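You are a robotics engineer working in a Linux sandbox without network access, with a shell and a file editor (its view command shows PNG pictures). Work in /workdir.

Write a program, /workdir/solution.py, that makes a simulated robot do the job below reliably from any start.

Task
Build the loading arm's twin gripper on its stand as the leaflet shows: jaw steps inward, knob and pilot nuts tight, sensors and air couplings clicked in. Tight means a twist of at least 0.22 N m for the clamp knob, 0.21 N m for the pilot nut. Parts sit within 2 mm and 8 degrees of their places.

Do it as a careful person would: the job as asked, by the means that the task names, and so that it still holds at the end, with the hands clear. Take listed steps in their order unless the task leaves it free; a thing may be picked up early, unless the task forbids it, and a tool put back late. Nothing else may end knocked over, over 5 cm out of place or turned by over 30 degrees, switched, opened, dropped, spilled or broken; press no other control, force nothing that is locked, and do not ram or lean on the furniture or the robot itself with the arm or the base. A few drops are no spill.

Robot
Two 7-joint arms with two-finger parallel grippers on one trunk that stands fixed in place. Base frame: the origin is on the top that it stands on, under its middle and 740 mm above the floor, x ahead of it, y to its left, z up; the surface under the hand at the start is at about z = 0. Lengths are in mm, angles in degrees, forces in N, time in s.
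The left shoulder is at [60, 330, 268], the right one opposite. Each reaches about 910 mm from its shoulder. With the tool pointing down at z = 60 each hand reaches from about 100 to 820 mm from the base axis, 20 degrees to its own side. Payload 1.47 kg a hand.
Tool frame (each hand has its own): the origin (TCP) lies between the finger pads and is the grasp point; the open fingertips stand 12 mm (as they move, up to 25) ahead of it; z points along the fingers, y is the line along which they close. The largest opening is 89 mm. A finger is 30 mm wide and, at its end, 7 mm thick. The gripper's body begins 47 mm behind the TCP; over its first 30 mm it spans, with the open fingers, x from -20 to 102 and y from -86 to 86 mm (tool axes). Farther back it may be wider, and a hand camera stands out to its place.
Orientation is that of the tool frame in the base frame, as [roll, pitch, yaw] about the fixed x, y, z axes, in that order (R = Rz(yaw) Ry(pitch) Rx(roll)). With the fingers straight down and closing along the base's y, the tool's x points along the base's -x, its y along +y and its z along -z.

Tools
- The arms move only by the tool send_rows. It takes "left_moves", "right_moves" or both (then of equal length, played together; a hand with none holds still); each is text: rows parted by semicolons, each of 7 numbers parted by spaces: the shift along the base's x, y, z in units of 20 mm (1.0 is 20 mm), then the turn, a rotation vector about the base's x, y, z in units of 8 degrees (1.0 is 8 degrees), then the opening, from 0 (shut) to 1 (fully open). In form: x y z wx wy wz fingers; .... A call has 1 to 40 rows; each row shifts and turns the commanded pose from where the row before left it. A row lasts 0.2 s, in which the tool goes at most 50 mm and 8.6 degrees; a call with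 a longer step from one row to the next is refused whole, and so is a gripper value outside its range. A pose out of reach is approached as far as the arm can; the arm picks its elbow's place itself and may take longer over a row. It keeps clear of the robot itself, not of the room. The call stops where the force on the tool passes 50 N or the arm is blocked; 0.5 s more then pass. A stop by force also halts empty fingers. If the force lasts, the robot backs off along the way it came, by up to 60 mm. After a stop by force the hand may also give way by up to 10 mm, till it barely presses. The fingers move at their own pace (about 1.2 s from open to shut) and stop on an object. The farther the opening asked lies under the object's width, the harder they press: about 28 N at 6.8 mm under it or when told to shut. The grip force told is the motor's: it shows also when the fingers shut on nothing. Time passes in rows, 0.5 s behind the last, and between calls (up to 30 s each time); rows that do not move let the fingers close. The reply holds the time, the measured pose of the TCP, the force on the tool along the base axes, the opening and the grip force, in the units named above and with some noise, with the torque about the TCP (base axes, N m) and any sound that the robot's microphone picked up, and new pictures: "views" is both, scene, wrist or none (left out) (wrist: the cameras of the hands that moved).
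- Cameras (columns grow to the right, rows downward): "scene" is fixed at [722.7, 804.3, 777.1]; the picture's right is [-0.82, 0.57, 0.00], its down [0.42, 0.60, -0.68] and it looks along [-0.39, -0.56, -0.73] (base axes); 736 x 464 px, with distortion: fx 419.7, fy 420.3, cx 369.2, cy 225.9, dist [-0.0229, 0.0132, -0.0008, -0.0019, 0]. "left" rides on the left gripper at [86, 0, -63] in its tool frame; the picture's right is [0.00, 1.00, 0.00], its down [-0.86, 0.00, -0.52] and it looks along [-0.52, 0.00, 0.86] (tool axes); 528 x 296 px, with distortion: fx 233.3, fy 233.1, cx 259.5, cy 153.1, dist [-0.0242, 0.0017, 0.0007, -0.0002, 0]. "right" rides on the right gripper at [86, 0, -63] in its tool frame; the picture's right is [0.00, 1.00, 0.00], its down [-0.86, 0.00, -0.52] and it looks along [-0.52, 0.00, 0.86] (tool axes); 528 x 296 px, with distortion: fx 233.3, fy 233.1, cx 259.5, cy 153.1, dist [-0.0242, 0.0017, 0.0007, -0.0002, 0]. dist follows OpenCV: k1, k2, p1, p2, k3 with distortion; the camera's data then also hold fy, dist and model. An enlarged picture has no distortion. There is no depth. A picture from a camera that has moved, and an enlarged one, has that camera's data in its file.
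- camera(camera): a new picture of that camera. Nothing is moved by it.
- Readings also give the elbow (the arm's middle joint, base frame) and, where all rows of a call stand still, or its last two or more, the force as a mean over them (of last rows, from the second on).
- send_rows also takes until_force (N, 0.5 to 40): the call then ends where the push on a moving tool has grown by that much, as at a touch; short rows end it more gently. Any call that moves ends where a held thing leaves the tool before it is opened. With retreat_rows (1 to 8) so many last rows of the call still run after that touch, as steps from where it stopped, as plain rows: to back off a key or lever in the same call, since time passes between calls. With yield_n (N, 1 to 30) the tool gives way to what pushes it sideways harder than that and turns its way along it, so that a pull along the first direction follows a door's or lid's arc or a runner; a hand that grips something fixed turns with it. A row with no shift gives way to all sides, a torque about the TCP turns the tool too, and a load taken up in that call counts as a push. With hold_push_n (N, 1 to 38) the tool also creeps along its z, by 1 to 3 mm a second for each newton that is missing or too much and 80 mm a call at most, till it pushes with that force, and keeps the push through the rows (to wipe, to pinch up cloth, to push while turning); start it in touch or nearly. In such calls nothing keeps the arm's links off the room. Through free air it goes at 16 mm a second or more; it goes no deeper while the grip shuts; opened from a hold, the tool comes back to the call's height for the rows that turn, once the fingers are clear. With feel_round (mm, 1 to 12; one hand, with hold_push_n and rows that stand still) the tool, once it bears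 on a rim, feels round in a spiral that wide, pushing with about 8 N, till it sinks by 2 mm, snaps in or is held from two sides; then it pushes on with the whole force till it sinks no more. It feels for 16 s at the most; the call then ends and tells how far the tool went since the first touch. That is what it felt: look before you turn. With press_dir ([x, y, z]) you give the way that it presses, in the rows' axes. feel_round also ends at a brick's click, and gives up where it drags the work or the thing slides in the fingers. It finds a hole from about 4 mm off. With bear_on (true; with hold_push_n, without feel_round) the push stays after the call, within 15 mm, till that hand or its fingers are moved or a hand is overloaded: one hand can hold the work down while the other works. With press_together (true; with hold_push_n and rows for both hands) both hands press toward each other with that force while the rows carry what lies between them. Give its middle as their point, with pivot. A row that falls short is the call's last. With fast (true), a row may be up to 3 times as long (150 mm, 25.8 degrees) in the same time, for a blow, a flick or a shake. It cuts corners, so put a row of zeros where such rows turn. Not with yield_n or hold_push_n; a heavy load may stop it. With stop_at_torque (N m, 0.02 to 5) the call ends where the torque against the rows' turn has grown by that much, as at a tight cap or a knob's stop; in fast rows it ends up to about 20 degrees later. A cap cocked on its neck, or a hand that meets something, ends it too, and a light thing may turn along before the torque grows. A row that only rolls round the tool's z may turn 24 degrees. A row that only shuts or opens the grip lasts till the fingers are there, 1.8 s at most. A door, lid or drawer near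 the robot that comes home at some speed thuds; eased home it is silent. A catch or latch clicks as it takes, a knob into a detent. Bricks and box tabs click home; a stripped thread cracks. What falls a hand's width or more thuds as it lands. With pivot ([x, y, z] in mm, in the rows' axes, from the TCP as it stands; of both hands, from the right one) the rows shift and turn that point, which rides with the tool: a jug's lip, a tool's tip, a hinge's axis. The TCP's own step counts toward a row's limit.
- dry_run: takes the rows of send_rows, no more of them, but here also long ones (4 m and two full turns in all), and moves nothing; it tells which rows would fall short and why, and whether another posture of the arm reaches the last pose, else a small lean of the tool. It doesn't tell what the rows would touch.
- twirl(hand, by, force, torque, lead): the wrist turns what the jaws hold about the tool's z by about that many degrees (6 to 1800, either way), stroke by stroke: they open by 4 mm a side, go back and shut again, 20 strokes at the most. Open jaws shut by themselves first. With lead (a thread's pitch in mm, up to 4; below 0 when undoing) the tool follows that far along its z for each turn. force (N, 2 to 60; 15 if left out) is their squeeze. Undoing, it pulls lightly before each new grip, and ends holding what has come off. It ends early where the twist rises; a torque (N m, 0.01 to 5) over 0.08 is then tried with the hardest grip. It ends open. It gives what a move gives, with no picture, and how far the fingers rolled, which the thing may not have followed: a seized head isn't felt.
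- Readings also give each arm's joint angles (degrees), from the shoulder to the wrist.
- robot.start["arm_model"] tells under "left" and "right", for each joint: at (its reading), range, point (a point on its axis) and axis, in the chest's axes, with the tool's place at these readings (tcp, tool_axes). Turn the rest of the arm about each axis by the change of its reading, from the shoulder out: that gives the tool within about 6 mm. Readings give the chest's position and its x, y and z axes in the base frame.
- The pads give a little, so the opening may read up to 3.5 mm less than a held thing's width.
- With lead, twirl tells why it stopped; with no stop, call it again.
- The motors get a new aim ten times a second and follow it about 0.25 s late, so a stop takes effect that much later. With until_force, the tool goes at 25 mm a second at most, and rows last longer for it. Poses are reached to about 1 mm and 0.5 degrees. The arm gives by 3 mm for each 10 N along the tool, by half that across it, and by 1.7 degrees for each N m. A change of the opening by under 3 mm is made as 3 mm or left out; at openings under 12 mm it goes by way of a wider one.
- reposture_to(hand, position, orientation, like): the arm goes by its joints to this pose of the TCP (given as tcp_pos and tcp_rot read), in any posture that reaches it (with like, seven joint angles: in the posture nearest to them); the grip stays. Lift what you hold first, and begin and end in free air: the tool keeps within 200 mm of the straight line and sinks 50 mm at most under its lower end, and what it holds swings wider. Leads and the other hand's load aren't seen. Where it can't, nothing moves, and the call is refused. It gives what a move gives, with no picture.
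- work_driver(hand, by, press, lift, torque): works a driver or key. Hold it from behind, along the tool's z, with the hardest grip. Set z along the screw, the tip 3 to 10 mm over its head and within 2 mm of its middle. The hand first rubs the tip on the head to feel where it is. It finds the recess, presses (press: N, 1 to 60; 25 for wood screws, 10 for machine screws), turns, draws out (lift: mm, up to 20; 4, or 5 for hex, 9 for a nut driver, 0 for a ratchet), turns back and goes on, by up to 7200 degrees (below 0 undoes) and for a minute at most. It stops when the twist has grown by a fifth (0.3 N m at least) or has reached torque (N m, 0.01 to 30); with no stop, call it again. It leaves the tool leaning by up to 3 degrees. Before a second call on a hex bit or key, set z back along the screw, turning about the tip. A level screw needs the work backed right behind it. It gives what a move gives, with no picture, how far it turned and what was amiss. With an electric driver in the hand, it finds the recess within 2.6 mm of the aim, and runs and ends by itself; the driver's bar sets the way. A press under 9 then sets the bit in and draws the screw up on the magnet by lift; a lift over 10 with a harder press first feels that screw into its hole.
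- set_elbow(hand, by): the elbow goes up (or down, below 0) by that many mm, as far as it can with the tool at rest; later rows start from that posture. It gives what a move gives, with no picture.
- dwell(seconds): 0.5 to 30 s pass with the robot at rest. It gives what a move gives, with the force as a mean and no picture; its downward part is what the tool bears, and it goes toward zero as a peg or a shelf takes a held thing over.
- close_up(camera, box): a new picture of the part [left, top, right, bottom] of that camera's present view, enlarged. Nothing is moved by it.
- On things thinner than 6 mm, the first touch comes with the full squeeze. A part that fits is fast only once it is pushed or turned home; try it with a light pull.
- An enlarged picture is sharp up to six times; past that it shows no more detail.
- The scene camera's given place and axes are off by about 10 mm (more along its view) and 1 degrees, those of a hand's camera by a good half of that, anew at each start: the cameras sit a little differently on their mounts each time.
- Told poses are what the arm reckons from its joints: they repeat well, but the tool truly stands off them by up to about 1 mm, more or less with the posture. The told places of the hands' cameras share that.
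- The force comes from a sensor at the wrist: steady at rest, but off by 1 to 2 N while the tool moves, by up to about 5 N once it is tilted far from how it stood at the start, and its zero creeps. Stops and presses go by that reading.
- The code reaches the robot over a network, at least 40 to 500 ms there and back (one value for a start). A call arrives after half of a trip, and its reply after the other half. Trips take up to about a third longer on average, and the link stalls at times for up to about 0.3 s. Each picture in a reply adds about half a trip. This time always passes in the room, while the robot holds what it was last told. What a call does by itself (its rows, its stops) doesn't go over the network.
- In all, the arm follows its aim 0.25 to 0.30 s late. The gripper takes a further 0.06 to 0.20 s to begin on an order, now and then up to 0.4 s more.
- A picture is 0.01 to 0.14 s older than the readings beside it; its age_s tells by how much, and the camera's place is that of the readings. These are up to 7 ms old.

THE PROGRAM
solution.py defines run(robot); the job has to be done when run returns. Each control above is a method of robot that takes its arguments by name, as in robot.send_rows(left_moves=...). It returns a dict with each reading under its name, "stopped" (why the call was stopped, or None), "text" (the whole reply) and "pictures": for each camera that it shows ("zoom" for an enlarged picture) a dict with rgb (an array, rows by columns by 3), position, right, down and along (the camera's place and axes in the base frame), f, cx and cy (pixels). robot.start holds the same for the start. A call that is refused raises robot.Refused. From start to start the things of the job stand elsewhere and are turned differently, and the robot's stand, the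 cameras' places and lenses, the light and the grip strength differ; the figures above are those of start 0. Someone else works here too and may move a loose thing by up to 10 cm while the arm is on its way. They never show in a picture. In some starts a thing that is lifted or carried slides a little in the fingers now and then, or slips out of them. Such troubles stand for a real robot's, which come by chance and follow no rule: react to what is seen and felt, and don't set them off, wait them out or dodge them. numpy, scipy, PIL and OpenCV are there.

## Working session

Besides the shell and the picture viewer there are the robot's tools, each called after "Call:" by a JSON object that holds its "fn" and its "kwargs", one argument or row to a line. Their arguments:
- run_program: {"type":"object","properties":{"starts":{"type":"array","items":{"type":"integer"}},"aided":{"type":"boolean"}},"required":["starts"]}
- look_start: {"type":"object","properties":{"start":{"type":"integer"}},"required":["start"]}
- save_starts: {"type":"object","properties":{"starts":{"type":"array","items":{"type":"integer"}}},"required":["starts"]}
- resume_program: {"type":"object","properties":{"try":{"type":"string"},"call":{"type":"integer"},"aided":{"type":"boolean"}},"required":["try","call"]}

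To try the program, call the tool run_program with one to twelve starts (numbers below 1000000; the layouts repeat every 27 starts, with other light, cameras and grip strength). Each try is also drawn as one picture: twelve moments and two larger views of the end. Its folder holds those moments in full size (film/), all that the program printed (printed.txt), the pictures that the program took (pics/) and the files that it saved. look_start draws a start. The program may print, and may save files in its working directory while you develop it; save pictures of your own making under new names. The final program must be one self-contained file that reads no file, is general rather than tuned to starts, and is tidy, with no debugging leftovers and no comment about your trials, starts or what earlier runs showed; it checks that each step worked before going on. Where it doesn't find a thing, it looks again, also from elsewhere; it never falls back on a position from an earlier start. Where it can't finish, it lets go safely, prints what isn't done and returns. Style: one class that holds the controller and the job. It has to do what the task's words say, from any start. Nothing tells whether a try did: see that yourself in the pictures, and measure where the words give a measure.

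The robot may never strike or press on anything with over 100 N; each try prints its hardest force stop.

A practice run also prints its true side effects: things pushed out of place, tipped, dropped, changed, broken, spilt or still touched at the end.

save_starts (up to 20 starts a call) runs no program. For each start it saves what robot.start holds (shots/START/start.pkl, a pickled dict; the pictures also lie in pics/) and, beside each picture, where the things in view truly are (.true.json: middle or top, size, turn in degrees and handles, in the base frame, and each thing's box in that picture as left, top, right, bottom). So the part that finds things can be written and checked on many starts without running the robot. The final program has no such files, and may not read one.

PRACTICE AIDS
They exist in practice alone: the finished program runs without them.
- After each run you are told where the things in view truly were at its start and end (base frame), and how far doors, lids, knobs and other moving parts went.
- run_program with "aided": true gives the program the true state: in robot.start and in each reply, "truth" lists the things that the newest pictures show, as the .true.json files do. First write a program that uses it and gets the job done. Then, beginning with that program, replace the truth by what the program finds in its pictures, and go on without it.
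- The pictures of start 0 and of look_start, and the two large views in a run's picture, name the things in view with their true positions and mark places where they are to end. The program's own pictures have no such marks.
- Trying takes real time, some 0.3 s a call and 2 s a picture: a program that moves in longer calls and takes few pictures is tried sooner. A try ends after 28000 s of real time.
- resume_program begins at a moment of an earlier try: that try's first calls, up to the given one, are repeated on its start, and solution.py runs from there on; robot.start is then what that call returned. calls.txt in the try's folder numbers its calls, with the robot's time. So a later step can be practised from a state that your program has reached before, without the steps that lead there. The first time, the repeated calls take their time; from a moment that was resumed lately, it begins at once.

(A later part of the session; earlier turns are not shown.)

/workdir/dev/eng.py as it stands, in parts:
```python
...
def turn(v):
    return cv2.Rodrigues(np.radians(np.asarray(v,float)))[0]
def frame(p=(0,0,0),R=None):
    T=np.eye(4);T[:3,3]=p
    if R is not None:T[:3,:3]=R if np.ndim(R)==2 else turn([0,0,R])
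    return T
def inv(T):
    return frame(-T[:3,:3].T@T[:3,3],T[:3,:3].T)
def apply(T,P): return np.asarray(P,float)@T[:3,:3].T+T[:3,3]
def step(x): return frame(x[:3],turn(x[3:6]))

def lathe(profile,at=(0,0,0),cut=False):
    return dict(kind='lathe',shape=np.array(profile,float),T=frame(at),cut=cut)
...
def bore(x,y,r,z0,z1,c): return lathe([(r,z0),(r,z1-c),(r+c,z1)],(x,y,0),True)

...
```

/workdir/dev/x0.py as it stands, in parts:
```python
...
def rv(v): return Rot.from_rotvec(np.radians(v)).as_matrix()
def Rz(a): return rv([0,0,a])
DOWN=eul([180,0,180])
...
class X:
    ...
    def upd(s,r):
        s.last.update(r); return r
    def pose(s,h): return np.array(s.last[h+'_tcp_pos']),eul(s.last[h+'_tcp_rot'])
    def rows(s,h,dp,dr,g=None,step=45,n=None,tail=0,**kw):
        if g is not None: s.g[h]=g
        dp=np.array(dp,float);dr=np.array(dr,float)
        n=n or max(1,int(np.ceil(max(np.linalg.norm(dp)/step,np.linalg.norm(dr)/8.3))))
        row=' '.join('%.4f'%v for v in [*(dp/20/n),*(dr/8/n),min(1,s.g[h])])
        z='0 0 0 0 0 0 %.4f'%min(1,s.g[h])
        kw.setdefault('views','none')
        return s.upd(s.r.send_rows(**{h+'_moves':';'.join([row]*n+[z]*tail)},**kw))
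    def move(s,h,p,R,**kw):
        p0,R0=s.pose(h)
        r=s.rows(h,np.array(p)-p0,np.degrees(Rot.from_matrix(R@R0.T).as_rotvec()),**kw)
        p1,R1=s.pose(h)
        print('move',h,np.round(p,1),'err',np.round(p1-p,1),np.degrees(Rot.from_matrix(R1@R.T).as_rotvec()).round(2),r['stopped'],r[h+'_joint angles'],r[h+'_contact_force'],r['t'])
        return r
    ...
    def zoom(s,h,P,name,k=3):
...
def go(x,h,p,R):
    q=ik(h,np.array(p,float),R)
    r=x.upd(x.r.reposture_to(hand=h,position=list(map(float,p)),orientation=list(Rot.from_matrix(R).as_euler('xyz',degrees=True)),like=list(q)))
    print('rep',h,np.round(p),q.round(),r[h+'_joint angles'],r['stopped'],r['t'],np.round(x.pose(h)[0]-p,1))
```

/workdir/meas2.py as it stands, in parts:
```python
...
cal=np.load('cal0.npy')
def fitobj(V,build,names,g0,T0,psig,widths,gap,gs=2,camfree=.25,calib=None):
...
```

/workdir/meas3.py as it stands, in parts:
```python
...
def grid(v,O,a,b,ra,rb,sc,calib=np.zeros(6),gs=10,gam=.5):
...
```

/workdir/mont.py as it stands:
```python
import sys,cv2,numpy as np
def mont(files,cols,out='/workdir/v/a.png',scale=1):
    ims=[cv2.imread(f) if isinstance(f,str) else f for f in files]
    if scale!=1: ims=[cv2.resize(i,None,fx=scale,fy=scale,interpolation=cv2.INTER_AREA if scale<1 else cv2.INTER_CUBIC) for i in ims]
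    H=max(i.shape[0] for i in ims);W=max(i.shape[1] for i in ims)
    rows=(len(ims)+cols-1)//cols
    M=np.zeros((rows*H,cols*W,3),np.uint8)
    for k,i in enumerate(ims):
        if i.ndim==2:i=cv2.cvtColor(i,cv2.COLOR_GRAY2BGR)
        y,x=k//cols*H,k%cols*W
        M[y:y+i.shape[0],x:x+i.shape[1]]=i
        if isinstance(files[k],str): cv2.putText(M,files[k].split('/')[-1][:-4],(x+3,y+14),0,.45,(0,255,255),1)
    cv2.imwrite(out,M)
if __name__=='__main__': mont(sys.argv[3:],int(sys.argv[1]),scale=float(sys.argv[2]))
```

View /workdir/v/a.png

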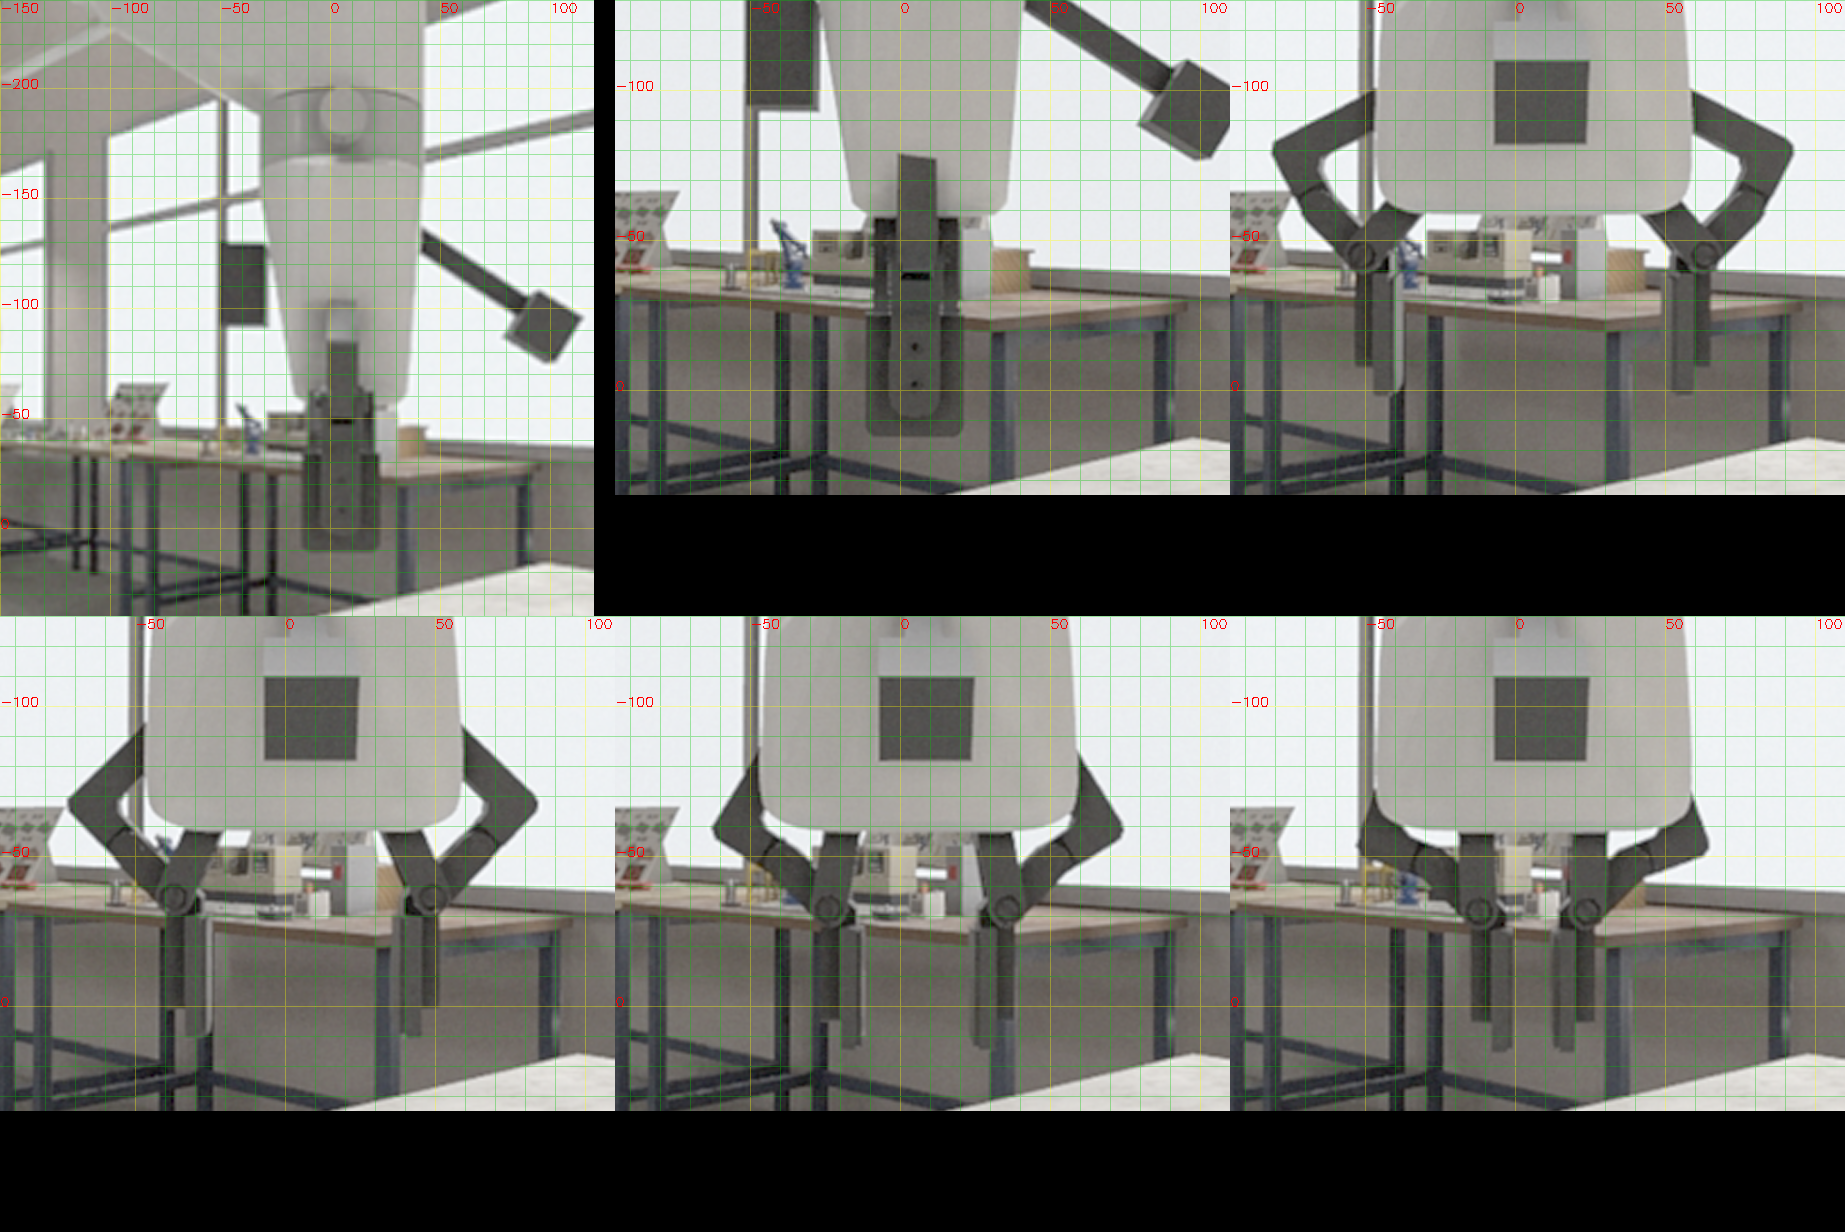

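View /workdir/v/b.png

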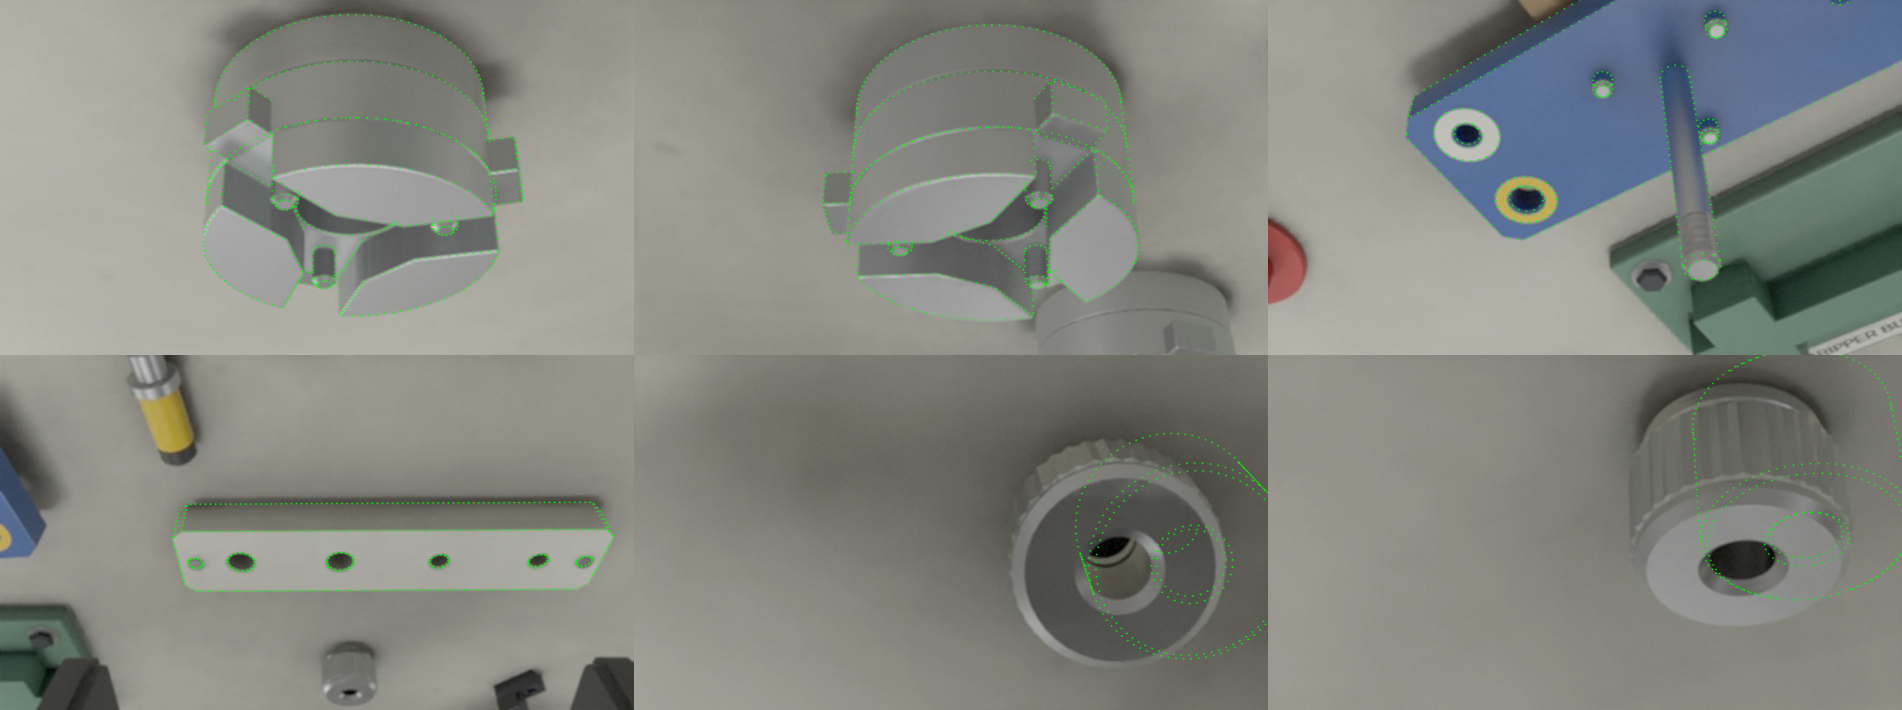

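```bash
cd /workdir
cat > t.py <<'E'
from meas3 import *
def nut(R,H,c,b,cb,R0): return [lathe([(R0-.5,0),(R0,.5),(R0,H-c),(R0-c,H)]),lathe([(R,3),(R,H-3)]),bore(0,0,b,0,H,cb)]
I=fitobj([L(C,'nut0'),L(C,'nut1')],nut,'R H c b cb R0',[13.7,22,1.3,4.3,1.3,13],frame([165,-4,0]),[5,5,0,0,0,0],[4,3,2,1.5,1,.5,.4],1)
mont(I,2,scale=.6)
E
python3 t.py
cat dev/x0.py > solution.py; cat >> solution.py <<'E'
def F(p,a): 
    T=np.eye(4);T[:3,:3]=Rz(a);T[:3,3]=p;return T
def ap(T,p): return T[:3,:3]@np.array(p,float)+T[:3,3]
def run(robot):
    x=X(robot);h='left'
    def rep(tag):
        r=x.last;print(tag,r['t'],r[h+'_tcp_pos'],r[h+'_tcp_rot'],'F',r[h+'_contact_force'],'T',r[h+'_torque'],'w',r[h+'_width'],r[h+'_grasp_force'],r['stopped'],[l for l in r['text'].split('\n') if not l.startswith(('t:','left_','right_','chest'))])
    def exact(p,R,n=3):
        for i in range(n):
            x.move(h,p,R,tail=1)
            if np.linalg.norm(x.pose(h)[0]-p)<.25: break
    go(x,'right',[200,-600,400],Rz(120)@DOWN)
    go(x,'left',[330,250,330],Rz(150)@DOWN)
    S=F([367,197,0],-135)@F([-2.1,-1.11,0],.14);B=F([445,119,12],43)@F([1.09,1.57,0],-.05)
    G=Rz(0)@rv([0,10,0])@DOWN
    x.move(h,ap(B,[0,0,140]),B[:3,:3]@G,g=.82)
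    exact(ap(B,[0,0,60]),B[:3,:3]@G,6)
    for i in range(3): x.rows(h,[0,0,0],[0,0,0]);rep('still')
    for i in range(3): x.rows(h,[0.3,0,0],[0,0,0]);rep('0.3')
    exact(ap(B,[0,0,22]),B[:3,:3]@G)
    x.rows(h,[0,0,0],[0,0,0],g=0);rep('grip')
    p,R=x.pose(h);Hd=np.eye(4);Hd[:3,:3]=R;Hd[:3,3]=p
    rel=np.linalg.inv(B)@Hd
    x.move(h,p+[0,0,110],R);rep('lift')
    x.move(h,ap(S,[0,0,150]),Rz(90)@R);rep('turn')
    T=S@F([0,0,28],0)@rel
    x.move(h,T[:3,3]+[0,0,80],T[:3,:3])
    exact(T[:3,3]+[0,0,36],T[:3,:3]);rep('hover')
    x.zoom(h,ap(S,[0,0,60]),'bar_hover',1)
    x.rows(h,[0,0,-40],[0,0,0],n=10,until_force=8);rep('down');print('want',T[:3,3])
    x.upd(robot.dwell(seconds=.5));rep('dwell')
    x.rows(h,[0,0,0],[0,0,0],g=.8);rep('open')
    x.rows(h,[0,0,120],[0,0,0]);rep('up')
    x.zoom(h,ap(S,[0,0,40]),'bar_done',1.3)
    def peg(name,src,yaw0,gz,w,dst,yaw1,lift,entry,force=8):
        R=Rz(yaw0)@DOWN
        x.move(h,[*src,200],R,g=(w+12)/89)
        exact([*src,gz+50],R);x.zoom(h,[*src,10],name+'_pre',3)
        exact([*src,gz],R)
        x.rows(h,[0,0,0],[0,0,0],g=0);rep('grip '+name)
        off=x.pose(h)[0]-[*src,0]
        x.rows(h,[0,0,200-gz],[0,0,0]);rep('lift')
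        R=Rz(yaw1)@DOWN;p=dst+Rz(yaw1-yaw0)@off
        x.move(h,[*p[:2],200],R)
        exact(p+[0,0,entry+8],R);rep('hover');x.zoom(h,dst+[0,0,entry+8],name+'_hover',2.5)
        x.rows(h,[0,0,-entry-11],[0,0,0],n=int(entry/4)+3,until_force=force);rep('down');print('want',p)
        x.upd(robot.dwell(seconds=.5));rep('dwell')
    def rel_(w):
        x.rows(h,[0,0,0],[0,0,0],g=(w+8)/89);rep('open')
        x.rows(h,[0,0,200-x.pose(h)[0][2]],[0,0,0]);rep('up')
    peg('body',[392.8,381.4],173.5,42,58,ap(S,[85,0,40]),-134.86+90+180,0,74);rel_(58)
    peg('piston',[516,382.5],150,50,16,ap(S,[85,0,52]),135,0,62);rel_(16)
    j=ap(F([366,-135,0],-35),[-.87+8,1.11,0])
    peg('jaw',j[:2],145,37,12,ap(S,[85,25.1+8,65.2]),135.14,0,12);rel_(12)
    peg('cover',[582.4,548.8],180,32,26,ap(S,[85,0,75.5]),135,0,39);rel_(26)
    peg('nut',[164.6,-3.6],110,29,27,ap(S,[85,0,99.5]),135,0,15,5)
    for i in range(3):
        x.upd(robot.twirl(hand=h,by=360,force=15,torque=.3,lead=1.25));rep('twirl')
    x.zoom(h,ap(S,[85,0,100]),'nut_done',2.5)
E
```

```text
[(0.68, 0.36), (0.62, 0.36)]
[-0.36  0.45  0.    0.    0.    0.  ] {'R': 13.91, 'H': 21.71, 'c': 0.01, 'b': 4.32, 'cb': 1.54, 'R0': 12.48} 0.05
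```

Call:
{"fn": "run_program", "kwargs": {
  "starts": [0]
}}

```text
start 0: the program ran to its end; ended at 290 s after 125 calls; force stops 1, the hardest at 53 N; side effects: none; picture: runs/006_start0/film.png
truly, at the start (base frame, mm): carrier bar middle [445.0, 119.0, 55.0], turned 43.0 degrees; gripper body middle [392.0, 383.0, 18.0], turned 23.0 degrees; wedge piston middle [705.0, 358.0, 23.0], turned -174.0 degrees; jaw cover middle [640.0, 296.0, 12.0], turned 132.0 degrees; stepped jaw middle [241.0, 255.0, 15.0], turned -127.0 degrees; stepped jaw middle [366.0, -135.0, 15.0], turned -35.0 degrees; stepped jaw middle [323.0, -251.0, 15.0], turned -180.0 degrees; gripper body middle [318.0, 303.0, 18.0], turned -87.0 degrees; wedge piston middle [516.0, 381.0, 23.0], turned 125.0 degrees; jaw cover middle [583.0, 548.0, 12.0], turned 61.0 degrees; stepped jaw middle [77.0, -57.0, 15.0], turned 92.0 degrees; stepped jaw middle [197.0, 216.0, 15.0], turned 92.0 degrees; stepped jaw middle [314.0, -170.0, 15.0], turned -127.0 degrees; clamp knob middle [100.0, -204.0, 16.0], turned 79.0 degrees; pilot nut middle [24.0, -175.0, 11.0], turned -10.0 degrees; jaw sensor middle [327.0, -73.0, 7.0], turned -145.0 degrees
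truly, at the end (base frame, mm): carrier bar middle [368.0, 198.0, 71.0], turned -135.0 degrees; gripper body middle [308.0, 141.0, 58.0], turned -15.0 degrees; wedge piston middle [705.0, 358.0, 23.0], turned -174.0 degrees; jaw cover middle [640.0, 296.0, 12.0], turned 132.0 degrees; stepped jaw middle [241.0, 255.0, 15.0], turned -127.0 degrees; stepped jaw middle [325.0, 120.0, 81.0], turned -47.0 degrees; stepped jaw middle [323.0, -251.0, 15.0], turned -180.0 degrees; gripper body middle [318.0, 303.0, 18.0], turned -87.0 degrees; wedge piston middle [307.0, 139.0, 75.0], turned 112.0 degrees; jaw cover middle [307.0, 139.0, 88.0], turned 15.0 degrees; stepped jaw middle [77.0, -57.0, 15.0], turned 92.0 degrees; stepped jaw middle [197.0, 216.0, 15.0], turned 92.0 degrees; stepped jaw middle [314.0, -170.0, 15.0], turned -127.0 degrees; pilot nut middle [24.0, -175.0, 11.0], turned -10.0 degrees; jaw sensor middle [327.0, -73.0, 7.0], turned -145.0 degrees; air coupling middle [165.0, 294.0, 8.0], turned -151.0 degrees
1, 0.5, -0.1] T [-0.09, -0.03, 0.0] w 27.2 27.7 None ["left joints allow a turn about the tool's z of: [220.0, -170.0]", 'stops so far: 1, the hardest at 53 N']
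lift 200.1 [164.3, -3.0, 199.3] [-180.0, 0.5, -70.0] F [-0.4, 0.2, -1.5] T [-0.04, -0.07, -0.01] w 27.2 28.3 None ["left joints allow a turn about the tool's z of: [180.0, -220.0]", 'stops so far: 1, the hardest at 53 N']
move left [307.9 139.1 200. ] err [ 0.5 -0.2  0.3] [-0.14 -0.42  0.1 ] None [20.0, -31.1, 16.2, 149.3, 9.4, 60.8, -15.4] [-0.1, 0.1, -0.9] 202.3
move left [307.9 139.1 151.9] err [-0.4 -0.6  0.8] [0.14 0.   0.1 ] None [20.1, -26.3, 17.7, 154.1, 9.8, 51.7, -15.0] [-0.1, 0.1, -0.7] 203.8
move left [307.9 139.1 151.9] err [-0.3  0.2  0. ] [-0.21  0.35  0.1 ] None [20.1, -26.3, 17.2, 154.2, 10.1, 51.5, -15.6] [-0.1, 0.4, -0.8] 205.2
move left [307.9 139.1 151.9] err [ 1.  -0.4 -0.4] [0.14 0.   0.1 ] None [20.0, -26.0, 17.7, 154.1, 9.7, 51.4, -15.1] [0.0, 0.2, -0.9] 206.7
hover 206.7 [308.9, 138.7, 151.5] [-179.9, 0.1, -44.9] F [0.0, 0.2, -0.9] T [-0.05, -0.02, 0.02] w 27.2 27.9 None ["left joints allow a turn about the tool's z of: [220.0, -230.0]", 'stops so far: 1, the hardest at 53 N']
down 209.3 [308.3, 138.7, 141.6] [-179.9, 0.1, -44.9] F [-0.1, 0.0, -0.7] T [-0.02, 0.0, 0.01] w 27.2 28.1 stopped in row 4 (left hand): the force on the tool changed by as much as was asked; the commanded pose now lies on the row's line, as far along as the tool got ["left joints allow a turn about the tool's z of: [220.0, -230.0]", 'stops so far: 1, the hardest at 53 N', "stopped in row 4 (left hand): the force on the tool changed by as much as was asked; the commanded pose now lies on the row's line, as far along as the tool got"]
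want [307.92426211 139.10357763 128.9       ]
dwell 210.9 [308.3, 138.7, 142.7] [-179.9, 0.1, -44.9] F [-0.2, 0.3, -1.3] T [-0.05, -0.06, 0.01] w 27.2 28.2 None ['stops so far: 1, the hardest at 53 N']
twirl 231.2 [307.8, 137.9, 140.5] [-179.9, 0.2, 135.1] F [-0.2, 0.3, -0.2] T [-0.05, -0.06, 0.0] w 41.6 0.1 None ['stops so far: 1, the hardest at 53 N', 'fingers rolled: 360.0', 'strokes: 3']
twirl 260.3 [307.3, 138.8, 139.0] [-179.6, 0.4, 135.1] F [-0.3, 0.1, 0.4] T [-0.03, -0.07, 0.01] w 41.6 0.1 None ['stops so far: 1, the hardest at 53 N', 'fingers rolled: 360.0', 'strokes: 3']
twirl 289.4 [306.8, 139.1, 138.8] [-179.8, 0.3, 135.3] F [-0.3, 0.1, 0.1] T [-0.03, -0.07, 0.01] w 41.6 0.1 None ['stops so far: 1, the hardest at 53 N', 'fingers rolled: 360.0', 'strokes: 3']
```

```bash
cd /workdir/runs/006_start0; head -122 printed.txt | sed -e 's/"left joints allow[^"]*"//; s/stopped in row.*//; s/.stops so far[^]]*//' | awk '/^move/{sub(/None.*/,""); if(NR>9) next} {print}' | cut -c1-170; python3 ../../mont.py 3 1 bar_hover.png bar_done.png body_hover.png piston_hover.png jaw_pre.png jaw_hover.png cover_hover.png nut_hover.png nut_done.png
```

```text
rep right [ 200 -600  400] [-63. -31.   0. 117.  -0.  94.  -3.] [12.3, 0.1, -0.3, 96.9, -4.1, 83.3, -92.0] stopped (right hand): the force on the tool passed its limit at
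rep left [330 250 330] [ 17. -39.   0. 134.   0.  85. -13.] [15.2, -38.7, 0.9, 133.8, 0.6, 85.0, -14.1] None 6.5 [-0.1 -0.1 -0.2]
move left [444.7 120.9 152. ] err [-0.1 -0.1  0.1] [-0.21  0.08 -0.23] 
move left [444.7 120.9  72. ] err [-0.2  0.7  0.2] [0.35 0.06 0.4 ] 
move left [444.7 120.9  72. ] err [-0.  -0.6 -0.5] [-0.28 -0.13 -0.1 ] 
move left [444.7 120.9  72. ] err [0.5 0.1 0.3] [ 0.42 -0.02 -0.1 ] 
move left [444.7 120.9  72. ] err [-0.9  0.2  0.2] [-0.35 -0.05  0.  ] 
move left [444.7 120.9  72. ] err [0.6 0.6 0.1] [ 0.01  0.28 -0.09] 
move left [444.7 120.9  72. ] err [-0.2 -0.4 -0.9] [ 0.13 -0.43 -0.12] 
still 20.1 [444.6, 120.5, 71.1] [-179.8, -9.7, -137.1] F [-0.1, 0.1, 0.0] T [-0.01, -0.02, 0.01] w 72.8 0.1 None [, ]
still 21.4 [444.6, 120.5, 71.1] [-179.8, -9.6, -137.1] F [0.0, 0.1, -0.2] T [-0.02, 0.0, 0.01] w 72.8 0.0 None [, ]
still 22.6 [444.6, 120.5, 71.1] [-179.8, -9.6, -137.1] F [0.0, -0.1, -0.1] T [0.01, -0.01, 0.01] w 72.8 0.0 None [, ]
0.3 23.8 [444.6, 120.5, 71.1] [-179.8, -9.6, -137.1] F [0.0, 0.1, -0.2] T [-0.01, -0.01, 0.01] w 72.8 0.0 None [, ]
0.3 25.0 [444.6, 120.5, 71.1] [-179.8, -9.6, -137.1] F [0.0, 0.0, -0.3] T [0.0, -0.01, 0.01] w 72.8 0.0 None [, ]
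0.3 26.2 [445.2, 119.8, 70.9] [-179.8, -9.6, -137.1] F [-0.2, 0.2, -0.1] T [-0.03, -0.03, 0.01] w 72.8 0.0 None [, ]
grip 32.8 [445.6, 120.5, 33.7] [180.0, -9.8, -137.1] F [0.2, 0.0, 0.0] T [-0.04, 0.11, -0.03] w 58.0 27.4 None [, ]
lift 35.2 [445.6, 120.0, 145.1] [-179.9, -9.8, -137.1] F [0.0, -0.3, -6.3] T [0.03, 0.0, -0.01] w 58.0 27.9 None [, ]
turn 38.7 [366.9, 198.9, 148.8] [-179.9, -9.8, -46.9] F [-0.3, -0.8, -6.2] T [0.1, -0.01, 0.03] w 58.0 27.5 None [, ]
hover 45.7 [366.8, 199.4, 85.8] [-180.0, -9.7, 45.3] F [-0.2, 0.4, -6.3] T [-0.06, -0.03, -0.01] w 58.0 28.0 None [, ]
down 48.2 [367.0, 199.0, 77.1] [179.9, -9.7, 45.3] F [-0.3, -0.7, -6.0] T [-0.06, -0.06, -0.01] w 58.0 27.6 
want [366.81214737 199.62774849  49.7       ]
dwell 49.7 [367.0, 199.0, 77.1] [179.9, -9.7, 45.3] F [-0.4, -0.4, -5.7] T [-0.06, -0.06, 0.0] w 58.0 27.7 None []
open 51.1 [367.0, 199.3, 76.8] [179.9, -9.7, 45.3] F [-0.3, 0.2, -0.3] T [-0.04, -0.04, -0.02] w 70.8 0.0 None [, ]
up 52.6 [366.0, 199.9, 196.1] [179.8, -9.8, 45.2] F [-0.4, 0.2, -0.1] T [-0.03, -0.05, 0.0] w 70.8 0.0 None [, ]
grip body 64.9 [392.9, 381.5, 42.2] [179.9, 0.1, -6.4] F [0.0, 0.5, -0.3] T [-0.05, -0.05, 0.02] w 64.8 27.0 None [, ]
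lift 66.9 [392.2, 381.1, 199.4] [179.9, 0.1, -6.4] F [-0.2, 0.1, -2.4] T [-0.04, -0.03, 0.01] w 64.8 27.0 None [, ]
hover 74.8 [307.9, 138.5, 164.4] [-179.8, 0.2, -44.4] F [-0.2, 0.4, -2.3] T [-0.06, -0.04, 0.01] w 64.8 26.7 None [, ]
down 81.1 [307.2, 138.6, 82.3] [-179.8, 0.2, -44.4] F [0.0, -0.1, -2.0] T [-0.03, -0.02, 0.01] w 64.8 26.6 
want [307.8834733  139.03540661  82.2       ]
dwell 82.6 [307.3, 138.5, 82.5] [-179.8, 0.2, -44.4] F [-0.2, 0.1, -2.1] T [-0.02, -0.02, 0.0] w 64.8 27.0 None []
open 84.4 [307.7, 138.5, 81.7] [-179.8, 0.2, -44.4] F [0.0, 0.1, -0.3] T [-0.03, 0.0, 0.01] w 66.0 0.1 None [, ]
up 86.0 [307.5, 139.6, 200.5] [-179.8, 0.0, -44.4] F [0.1, 0.3, -0.3] T [-0.04, 0.02, 0.02] w 66.0 0.1 None [, ]
grip piston 101.8 [515.9, 382.0, 50.0] [179.7, -0.2, -29.9] F [0.0, 0.0, 0.1] T [-0.05, 0.03, 0.0] w 14.8 27.8 None [, ]
lift 103.7 [515.8, 382.5, 200.6] [179.7, -0.2, -29.9] F [0.0, 0.1, -1.0] T [-0.03, 0.0, 0.0] w 14.8 28.2 None [, ]
hover 110.7 [307.3, 138.4, 172.1] [-179.9, -0.4, -44.9] F [-0.1, 0.5, -0.6] T [-0.08, -0.03, 0.01] w 14.8 27.7 None [, ]
down 116.2 [307.4, 138.3, 101.7] [-179.9, -0.4, -44.9] F [-0.2, 0.8, 0.3] T [-0.07, 0.02, 0.02] w 14.8 28.0 
want [307.51699845 138.56197297 102.        ]
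dwell 117.7 [307.4, 138.3, 101.7] [-179.9, -0.4, -44.9] F [-0.1, 0.7, 0.3] T [-0.05, 0.0, 0.02] w 14.8 28.5 None []
open 119.3 [307.4, 138.3, 101.7] [-179.9, -0.4, -44.9] F [-0.1, 0.4, 0.0] T [-0.08, 0.0, 0.01] w 24.4 0.1 None [, ]
up 120.9 [306.5, 138.4, 199.7] [-179.8, -0.5, -44.9] F [0.0, 0.4, -0.9] T [-0.08, 0.0, 0.0] w 24.4 0.2 None [, ]
grip jaw 134.7 [372.3, -138.2, 37.0] [-179.7, 0.3, -35.1] F [0.1, 0.5, 0.1] T [-0.06, -0.02, 0.02] w 11.6 28.3 None [, ]
lift 136.5 [372.3, -137.3, 198.6] [-179.7, 0.4, -35.1] F [-0.5, 0.7, -1.3] T [-0.08, -0.08, 0.01] w 11.6 27.5 None [, ]
hover 143.3 [331.1, 116.0, 122.5] [-179.8, 0.3, -44.8] F [-0.4, 0.3, -0.4] T [-0.07, -0.07, 0.0] w 11.6 28.1 None [, ]
down 146.0 [331.1, 115.7, 112.7] [-179.7, -0.2, -44.8] F [-0.1, 0.5, 0.1] T [-0.06, 0.01, 0.0] w 11.6 27.0 
want [331.0273823  115.68205877 102.2       ]
dwell 147.6 [331.2, 115.7, 112.7] [-179.7, -0.2, -44.8] F [0.0, 0.2, 0.0] T [-0.05, 0.0, 0.0] w 11.6 27.7 None []
open 149.2 [330.9, 116.0, 112.7] [-179.7, -0.2, -44.8] F [-0.1, 0.1, -0.1] T [-0.03, -0.02, 0.0] w 20.0 0.1 None [, ]
up 150.7 [330.1, 116.3, 199.7] [-179.7, -0.3, -44.8] F [0.0, 0.3, -0.4] T [-0.05, 0.0, 0.01] w 20.0 0.0 None [, ]
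grip cover 165.7 [582.2, 549.0, 32.3] [-179.9, 0.0, 0.1] F [0.1, 0.1, 0.3] T [-0.04, -0.01, 0.01] w 26.0 27.6 None [, ]
lift 167.7 [581.7, 549.2, 200.7] [179.9, -0.1, 0.1] F [-0.4, 0.2, -0.4] T [-0.05, -0.07, 0.01] w 26.0 27.7 None [, ]
hover 175.1 [306.9, 139.0, 154.8] [179.8, -0.1, -45.0] F [-0.1, 0.4, -0.4] T [-0.06, -0.03, 0.0] w 26.0 27.7 None [, ]
down 179.6 [307.5, 138.4, 108.2] [-179.8, 0.0, -45.0] F [-0.3, 0.7, 0.9] T [-0.1, -0.03, 0.01] w 26.0 27.9 
want [307.74300056 139.30189669 107.8       ]
dwell 181.1 [307.1, 138.7, 108.2] [-179.8, 0.0, -45.0] F [-0.4, 0.3, 0.4] T [-0.06, -0.03, 0.0] w 26.0 27.9 None []
open 182.9 [307.1, 138.7, 108.2] [-179.8, 0.0, -45.0] F [-0.3, 0.3, 0.0] T [-0.06, -0.04, 0.01] w 34.0 0.1 None [, ]
up 184.7 [307.2, 139.0, 199.6] [-179.8, 0.0, -44.9] F [-0.4, 0.4, 0.0] T [-0.07, -0.05, -0.01] w 34.0 0.0 None [, ]
grip nut 198.3 [164.8, -3.6, 29.4] [-180.0, 0.5, -70.0] F [-0.1, 0.5, -0.1] T [-0.09, -0.03, 0.0] w 27.2 27.7 None [, ]
lift 200.1 [164.3, -3.0, 199.3] [-180.0, 0.5, -70.0] F [-0.4, 0.2, -1.5] T [-0.04, -0.07, -0.01] w 27.2 28.3 None [, ]
hover 206.7 [308.9, 138.7, 151.5] [-179.9, 0.1, -44.9] F [0.0, 0.2, -0.9] T [-0.05, -0.02, 0.02] w 27.2 27.9 None [, ]
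down 209.3 [308.3, 138.7, 141.6] [-179.9, 0.1, -44.9] F [-0.1, 0.0, -0.7] T [-0.02, 0.0, 0.01] w 27.2 28.1 
want [307.92426211 139.10357763 128.9       ]
```

View /workdir/v/a.png

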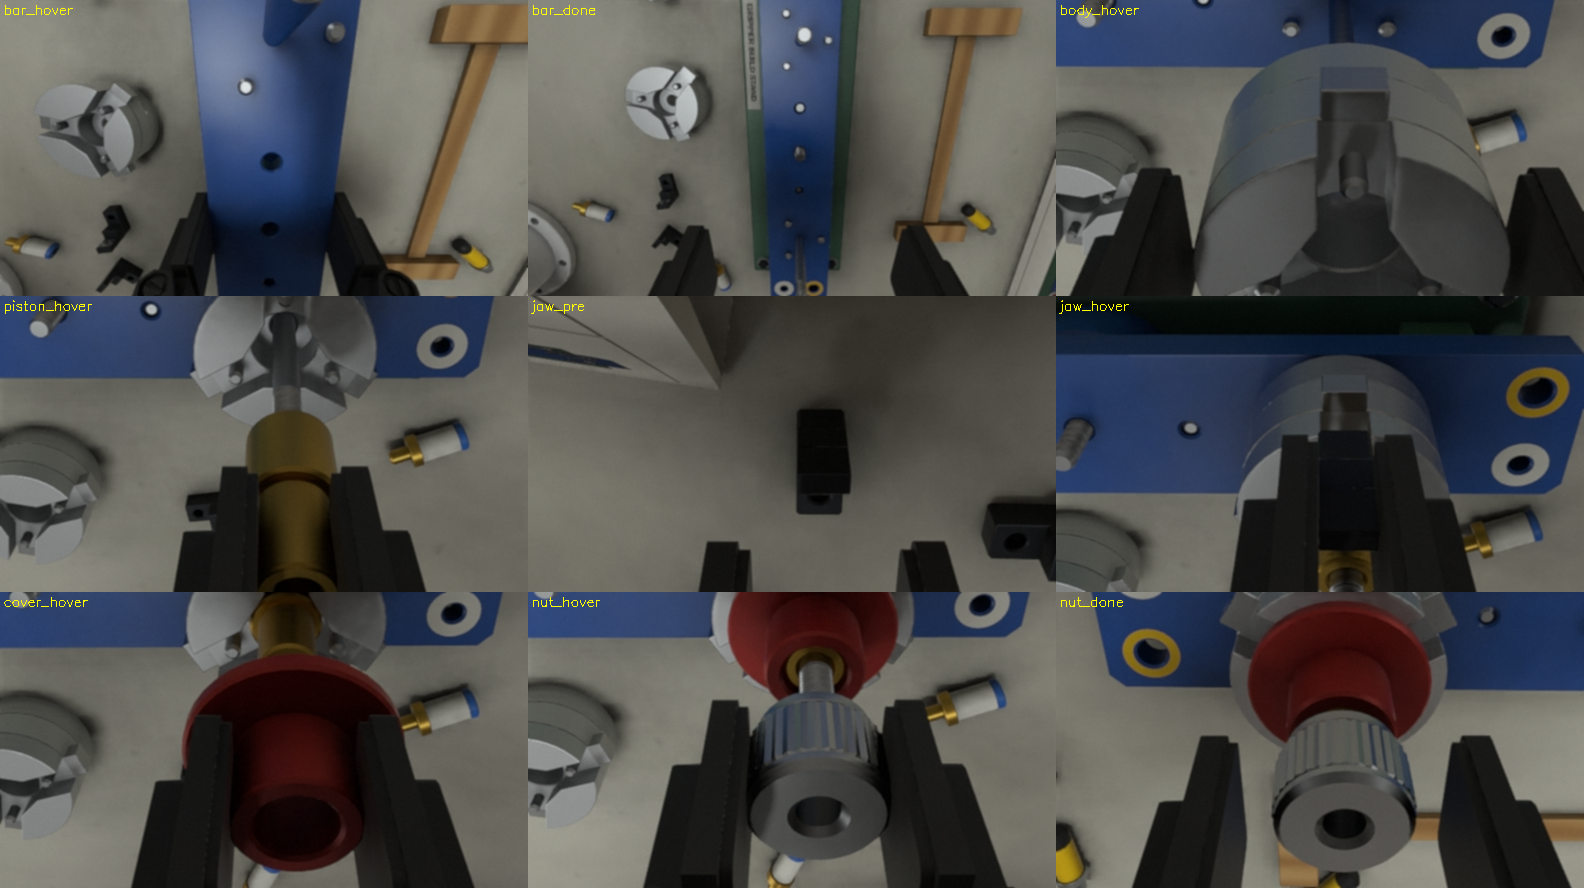

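```bash
cd /workdir; head -1 runs/006_start0/printed.txt; cat runs/006_start0/calls.txt | tail -8; ls -l --time-style=full-iso runs/006_start0/*.pkl | awk '{print $7,$9}' | sort | head -20; cat > t.py <<'E'
from meas3 import *
from ortho import proj
D='006_start0'
def nut(R,H,c,b,cb,R0): return [lathe([(R0-.5,0),(R0,.5),(R0,H-c),(R0-c,H)]),lathe([(R,3),(R,H-3)]),bore(0,0,b,0,H,cb)]
for z in (100,103,106,109):
  I=fitobj([L(D,'nut_done')],nut,'R H c b cb R0',[13.9,21.8,.1,4.3,1.5,12.5],frame([307.6,139,z]),[.3,.3,5,0,0,0],[2,2,1.5,1,.5,.4],1,gs=.01)
S=frame([367,197,0],-135)@step([-2.1,-1.11,0,0,0,.14])
def leaf(x0,x1,y0,a,Ln): return [box(x0,x1,0,Ln,-3,0,frame([0,y0,0],turn([a,0,0])))]
# leaflet corners from the scene pictures
import json
rows=[]
d=pickle.load(open('shots/1/start.pkl','rb'));p=d['pictures']['scene']
S1=frame([467,-99,0],-45)@frame([0,-110,0])
def ray(p,u,v): 
    r=p['along']+p['right']*(u-p['cx'])/p['f']+p['down']*(v-p['cy'])/p['f'];return p['position'],r
def onplane(S,p,u,v,ax,val):
    o,r=ray(p,u,v);o=apply(inv(S),o);r=S[:3,:3].T@r;return o+r*(val-o[ax])/r[ax]
print('foot',onplane(S1,p,473,252,2,0),onplane(S1,p,321,175,2,0))
a=onplane(S1,p,473,252,2,0);b=onplane(S1,p,321,175,2,0)
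print('top',onplane(S1,p,540,66,0,a[0]),onplane(S1,p,369,37,0,b[0]),'back',onplane(S1,p,534,212,2,0))
print('table edge',onplane(S1,p,735,305,2,0),onplane(S1,p,600,240,2,0))
v=L(C,'leaf0')
J=grid(v,S[:3,3],S[:3,0],-S[:3,1],(-500,500),(-520,300),.9,cal[:6],20)
K=grid(L(D,'bar_done'),S[:3,3]+[0,0,12],S[:3,0],-S[:3,1],(-200,200),(-260,100),2,cal[:6],10)
mont([J,K]+I,3,scale=.75)
E
python3 t.py
```

```text
rep right [ 200 -600  400] [-63. -31.   0. 117.  -0.  94.  -3.] [12.3, 0.1, -0.3, 96.9, -4.1, 83.3, -92.0] stopped (right hand): the force on the tool passed its limit at 53 N (the readings are from after the stop); the commanded pose is now the measured one 2.2 [330.1 353.1 -50. ]
118 206.7 s send_rows
119 207.2 s close_up
120 209.3 s send_rows
121 210.9 s dwell
122 231.2 s twirl
123 260.3 s twirl
124 289.4 s twirl
125 289.9 s close_up
09:34:34.621877339 runs/006_start0/bar_hover.pkl
09:34:47.278491042 runs/006_start0/bar_done.pkl
09:34:57.113710167 runs/006_start0/body_pre.pkl
09:35:19.995015033 runs/006_start0/body_hover.pkl
09:35:52.994884026 runs/006_start0/piston_pre.pkl
09:36:20.777412848 runs/006_start0/piston_hover.pkl
09:36:59.805590333 runs/006_start0/jaw_pre.pkl
09:37:28.318929607 runs/006_start0/jaw_hover.pkl
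09:38:03.809608822 runs/006_start0/cover_pre.pkl
09:38:31.507679713 runs/006_start0/cover_hover.pkl
09:39:04.933015251 runs/006_start0/nut_pre.pkl
09:39:31.897248367 runs/006_start0/nut_hover.pkl
09:43:44.704612799 runs/006_start0/nut_done.pkl
[(0.19, 1.06)]
[-0.26  0.22  0.03  0.    0.    0.  ] {'R': 13.9, 'H': 21.8, 'c': 0.1, 'b': 4.3, 'cb': 1.5, 'R0': 12.5} 0.02
[(0.71, 0.36)]
[-1.06  0.94  1.45  0.    0.    0.  ] {'R': 13.9, 'H': 21.8, 'c': 0.1, 'b': 4.3, 'cb': 1.5, 'R0': 12.5} 0.07
[(0.7, 0.61)]
[-0.71  0.63 -1.97  0.    0.    0.  ] {'R': 13.9, 'H': 21.8, 'c': 0.1, 'b': 4.3, 'cb': 1.5, 'R0': 12.5} 0.05
[(0.17, 1.12)]
[-0.16  0.1   0.43  0.    0.    0.  ] {'R': 13.9, 'H': 21.8, 'c': 0.1, 'b': 4.3, 'cb': 1.5, 'R0': 12.5} 0.01
foot [203.24 258.58   0.  ] [-196.91  241.84    0.  ]
top [203.24 386.49 313.72] [-196.91  387.68  267.82] back [207.48 448.38   0.  ]
table edge [587.19 449.18   0.  ] [345.52 455.92   0.  ]
```

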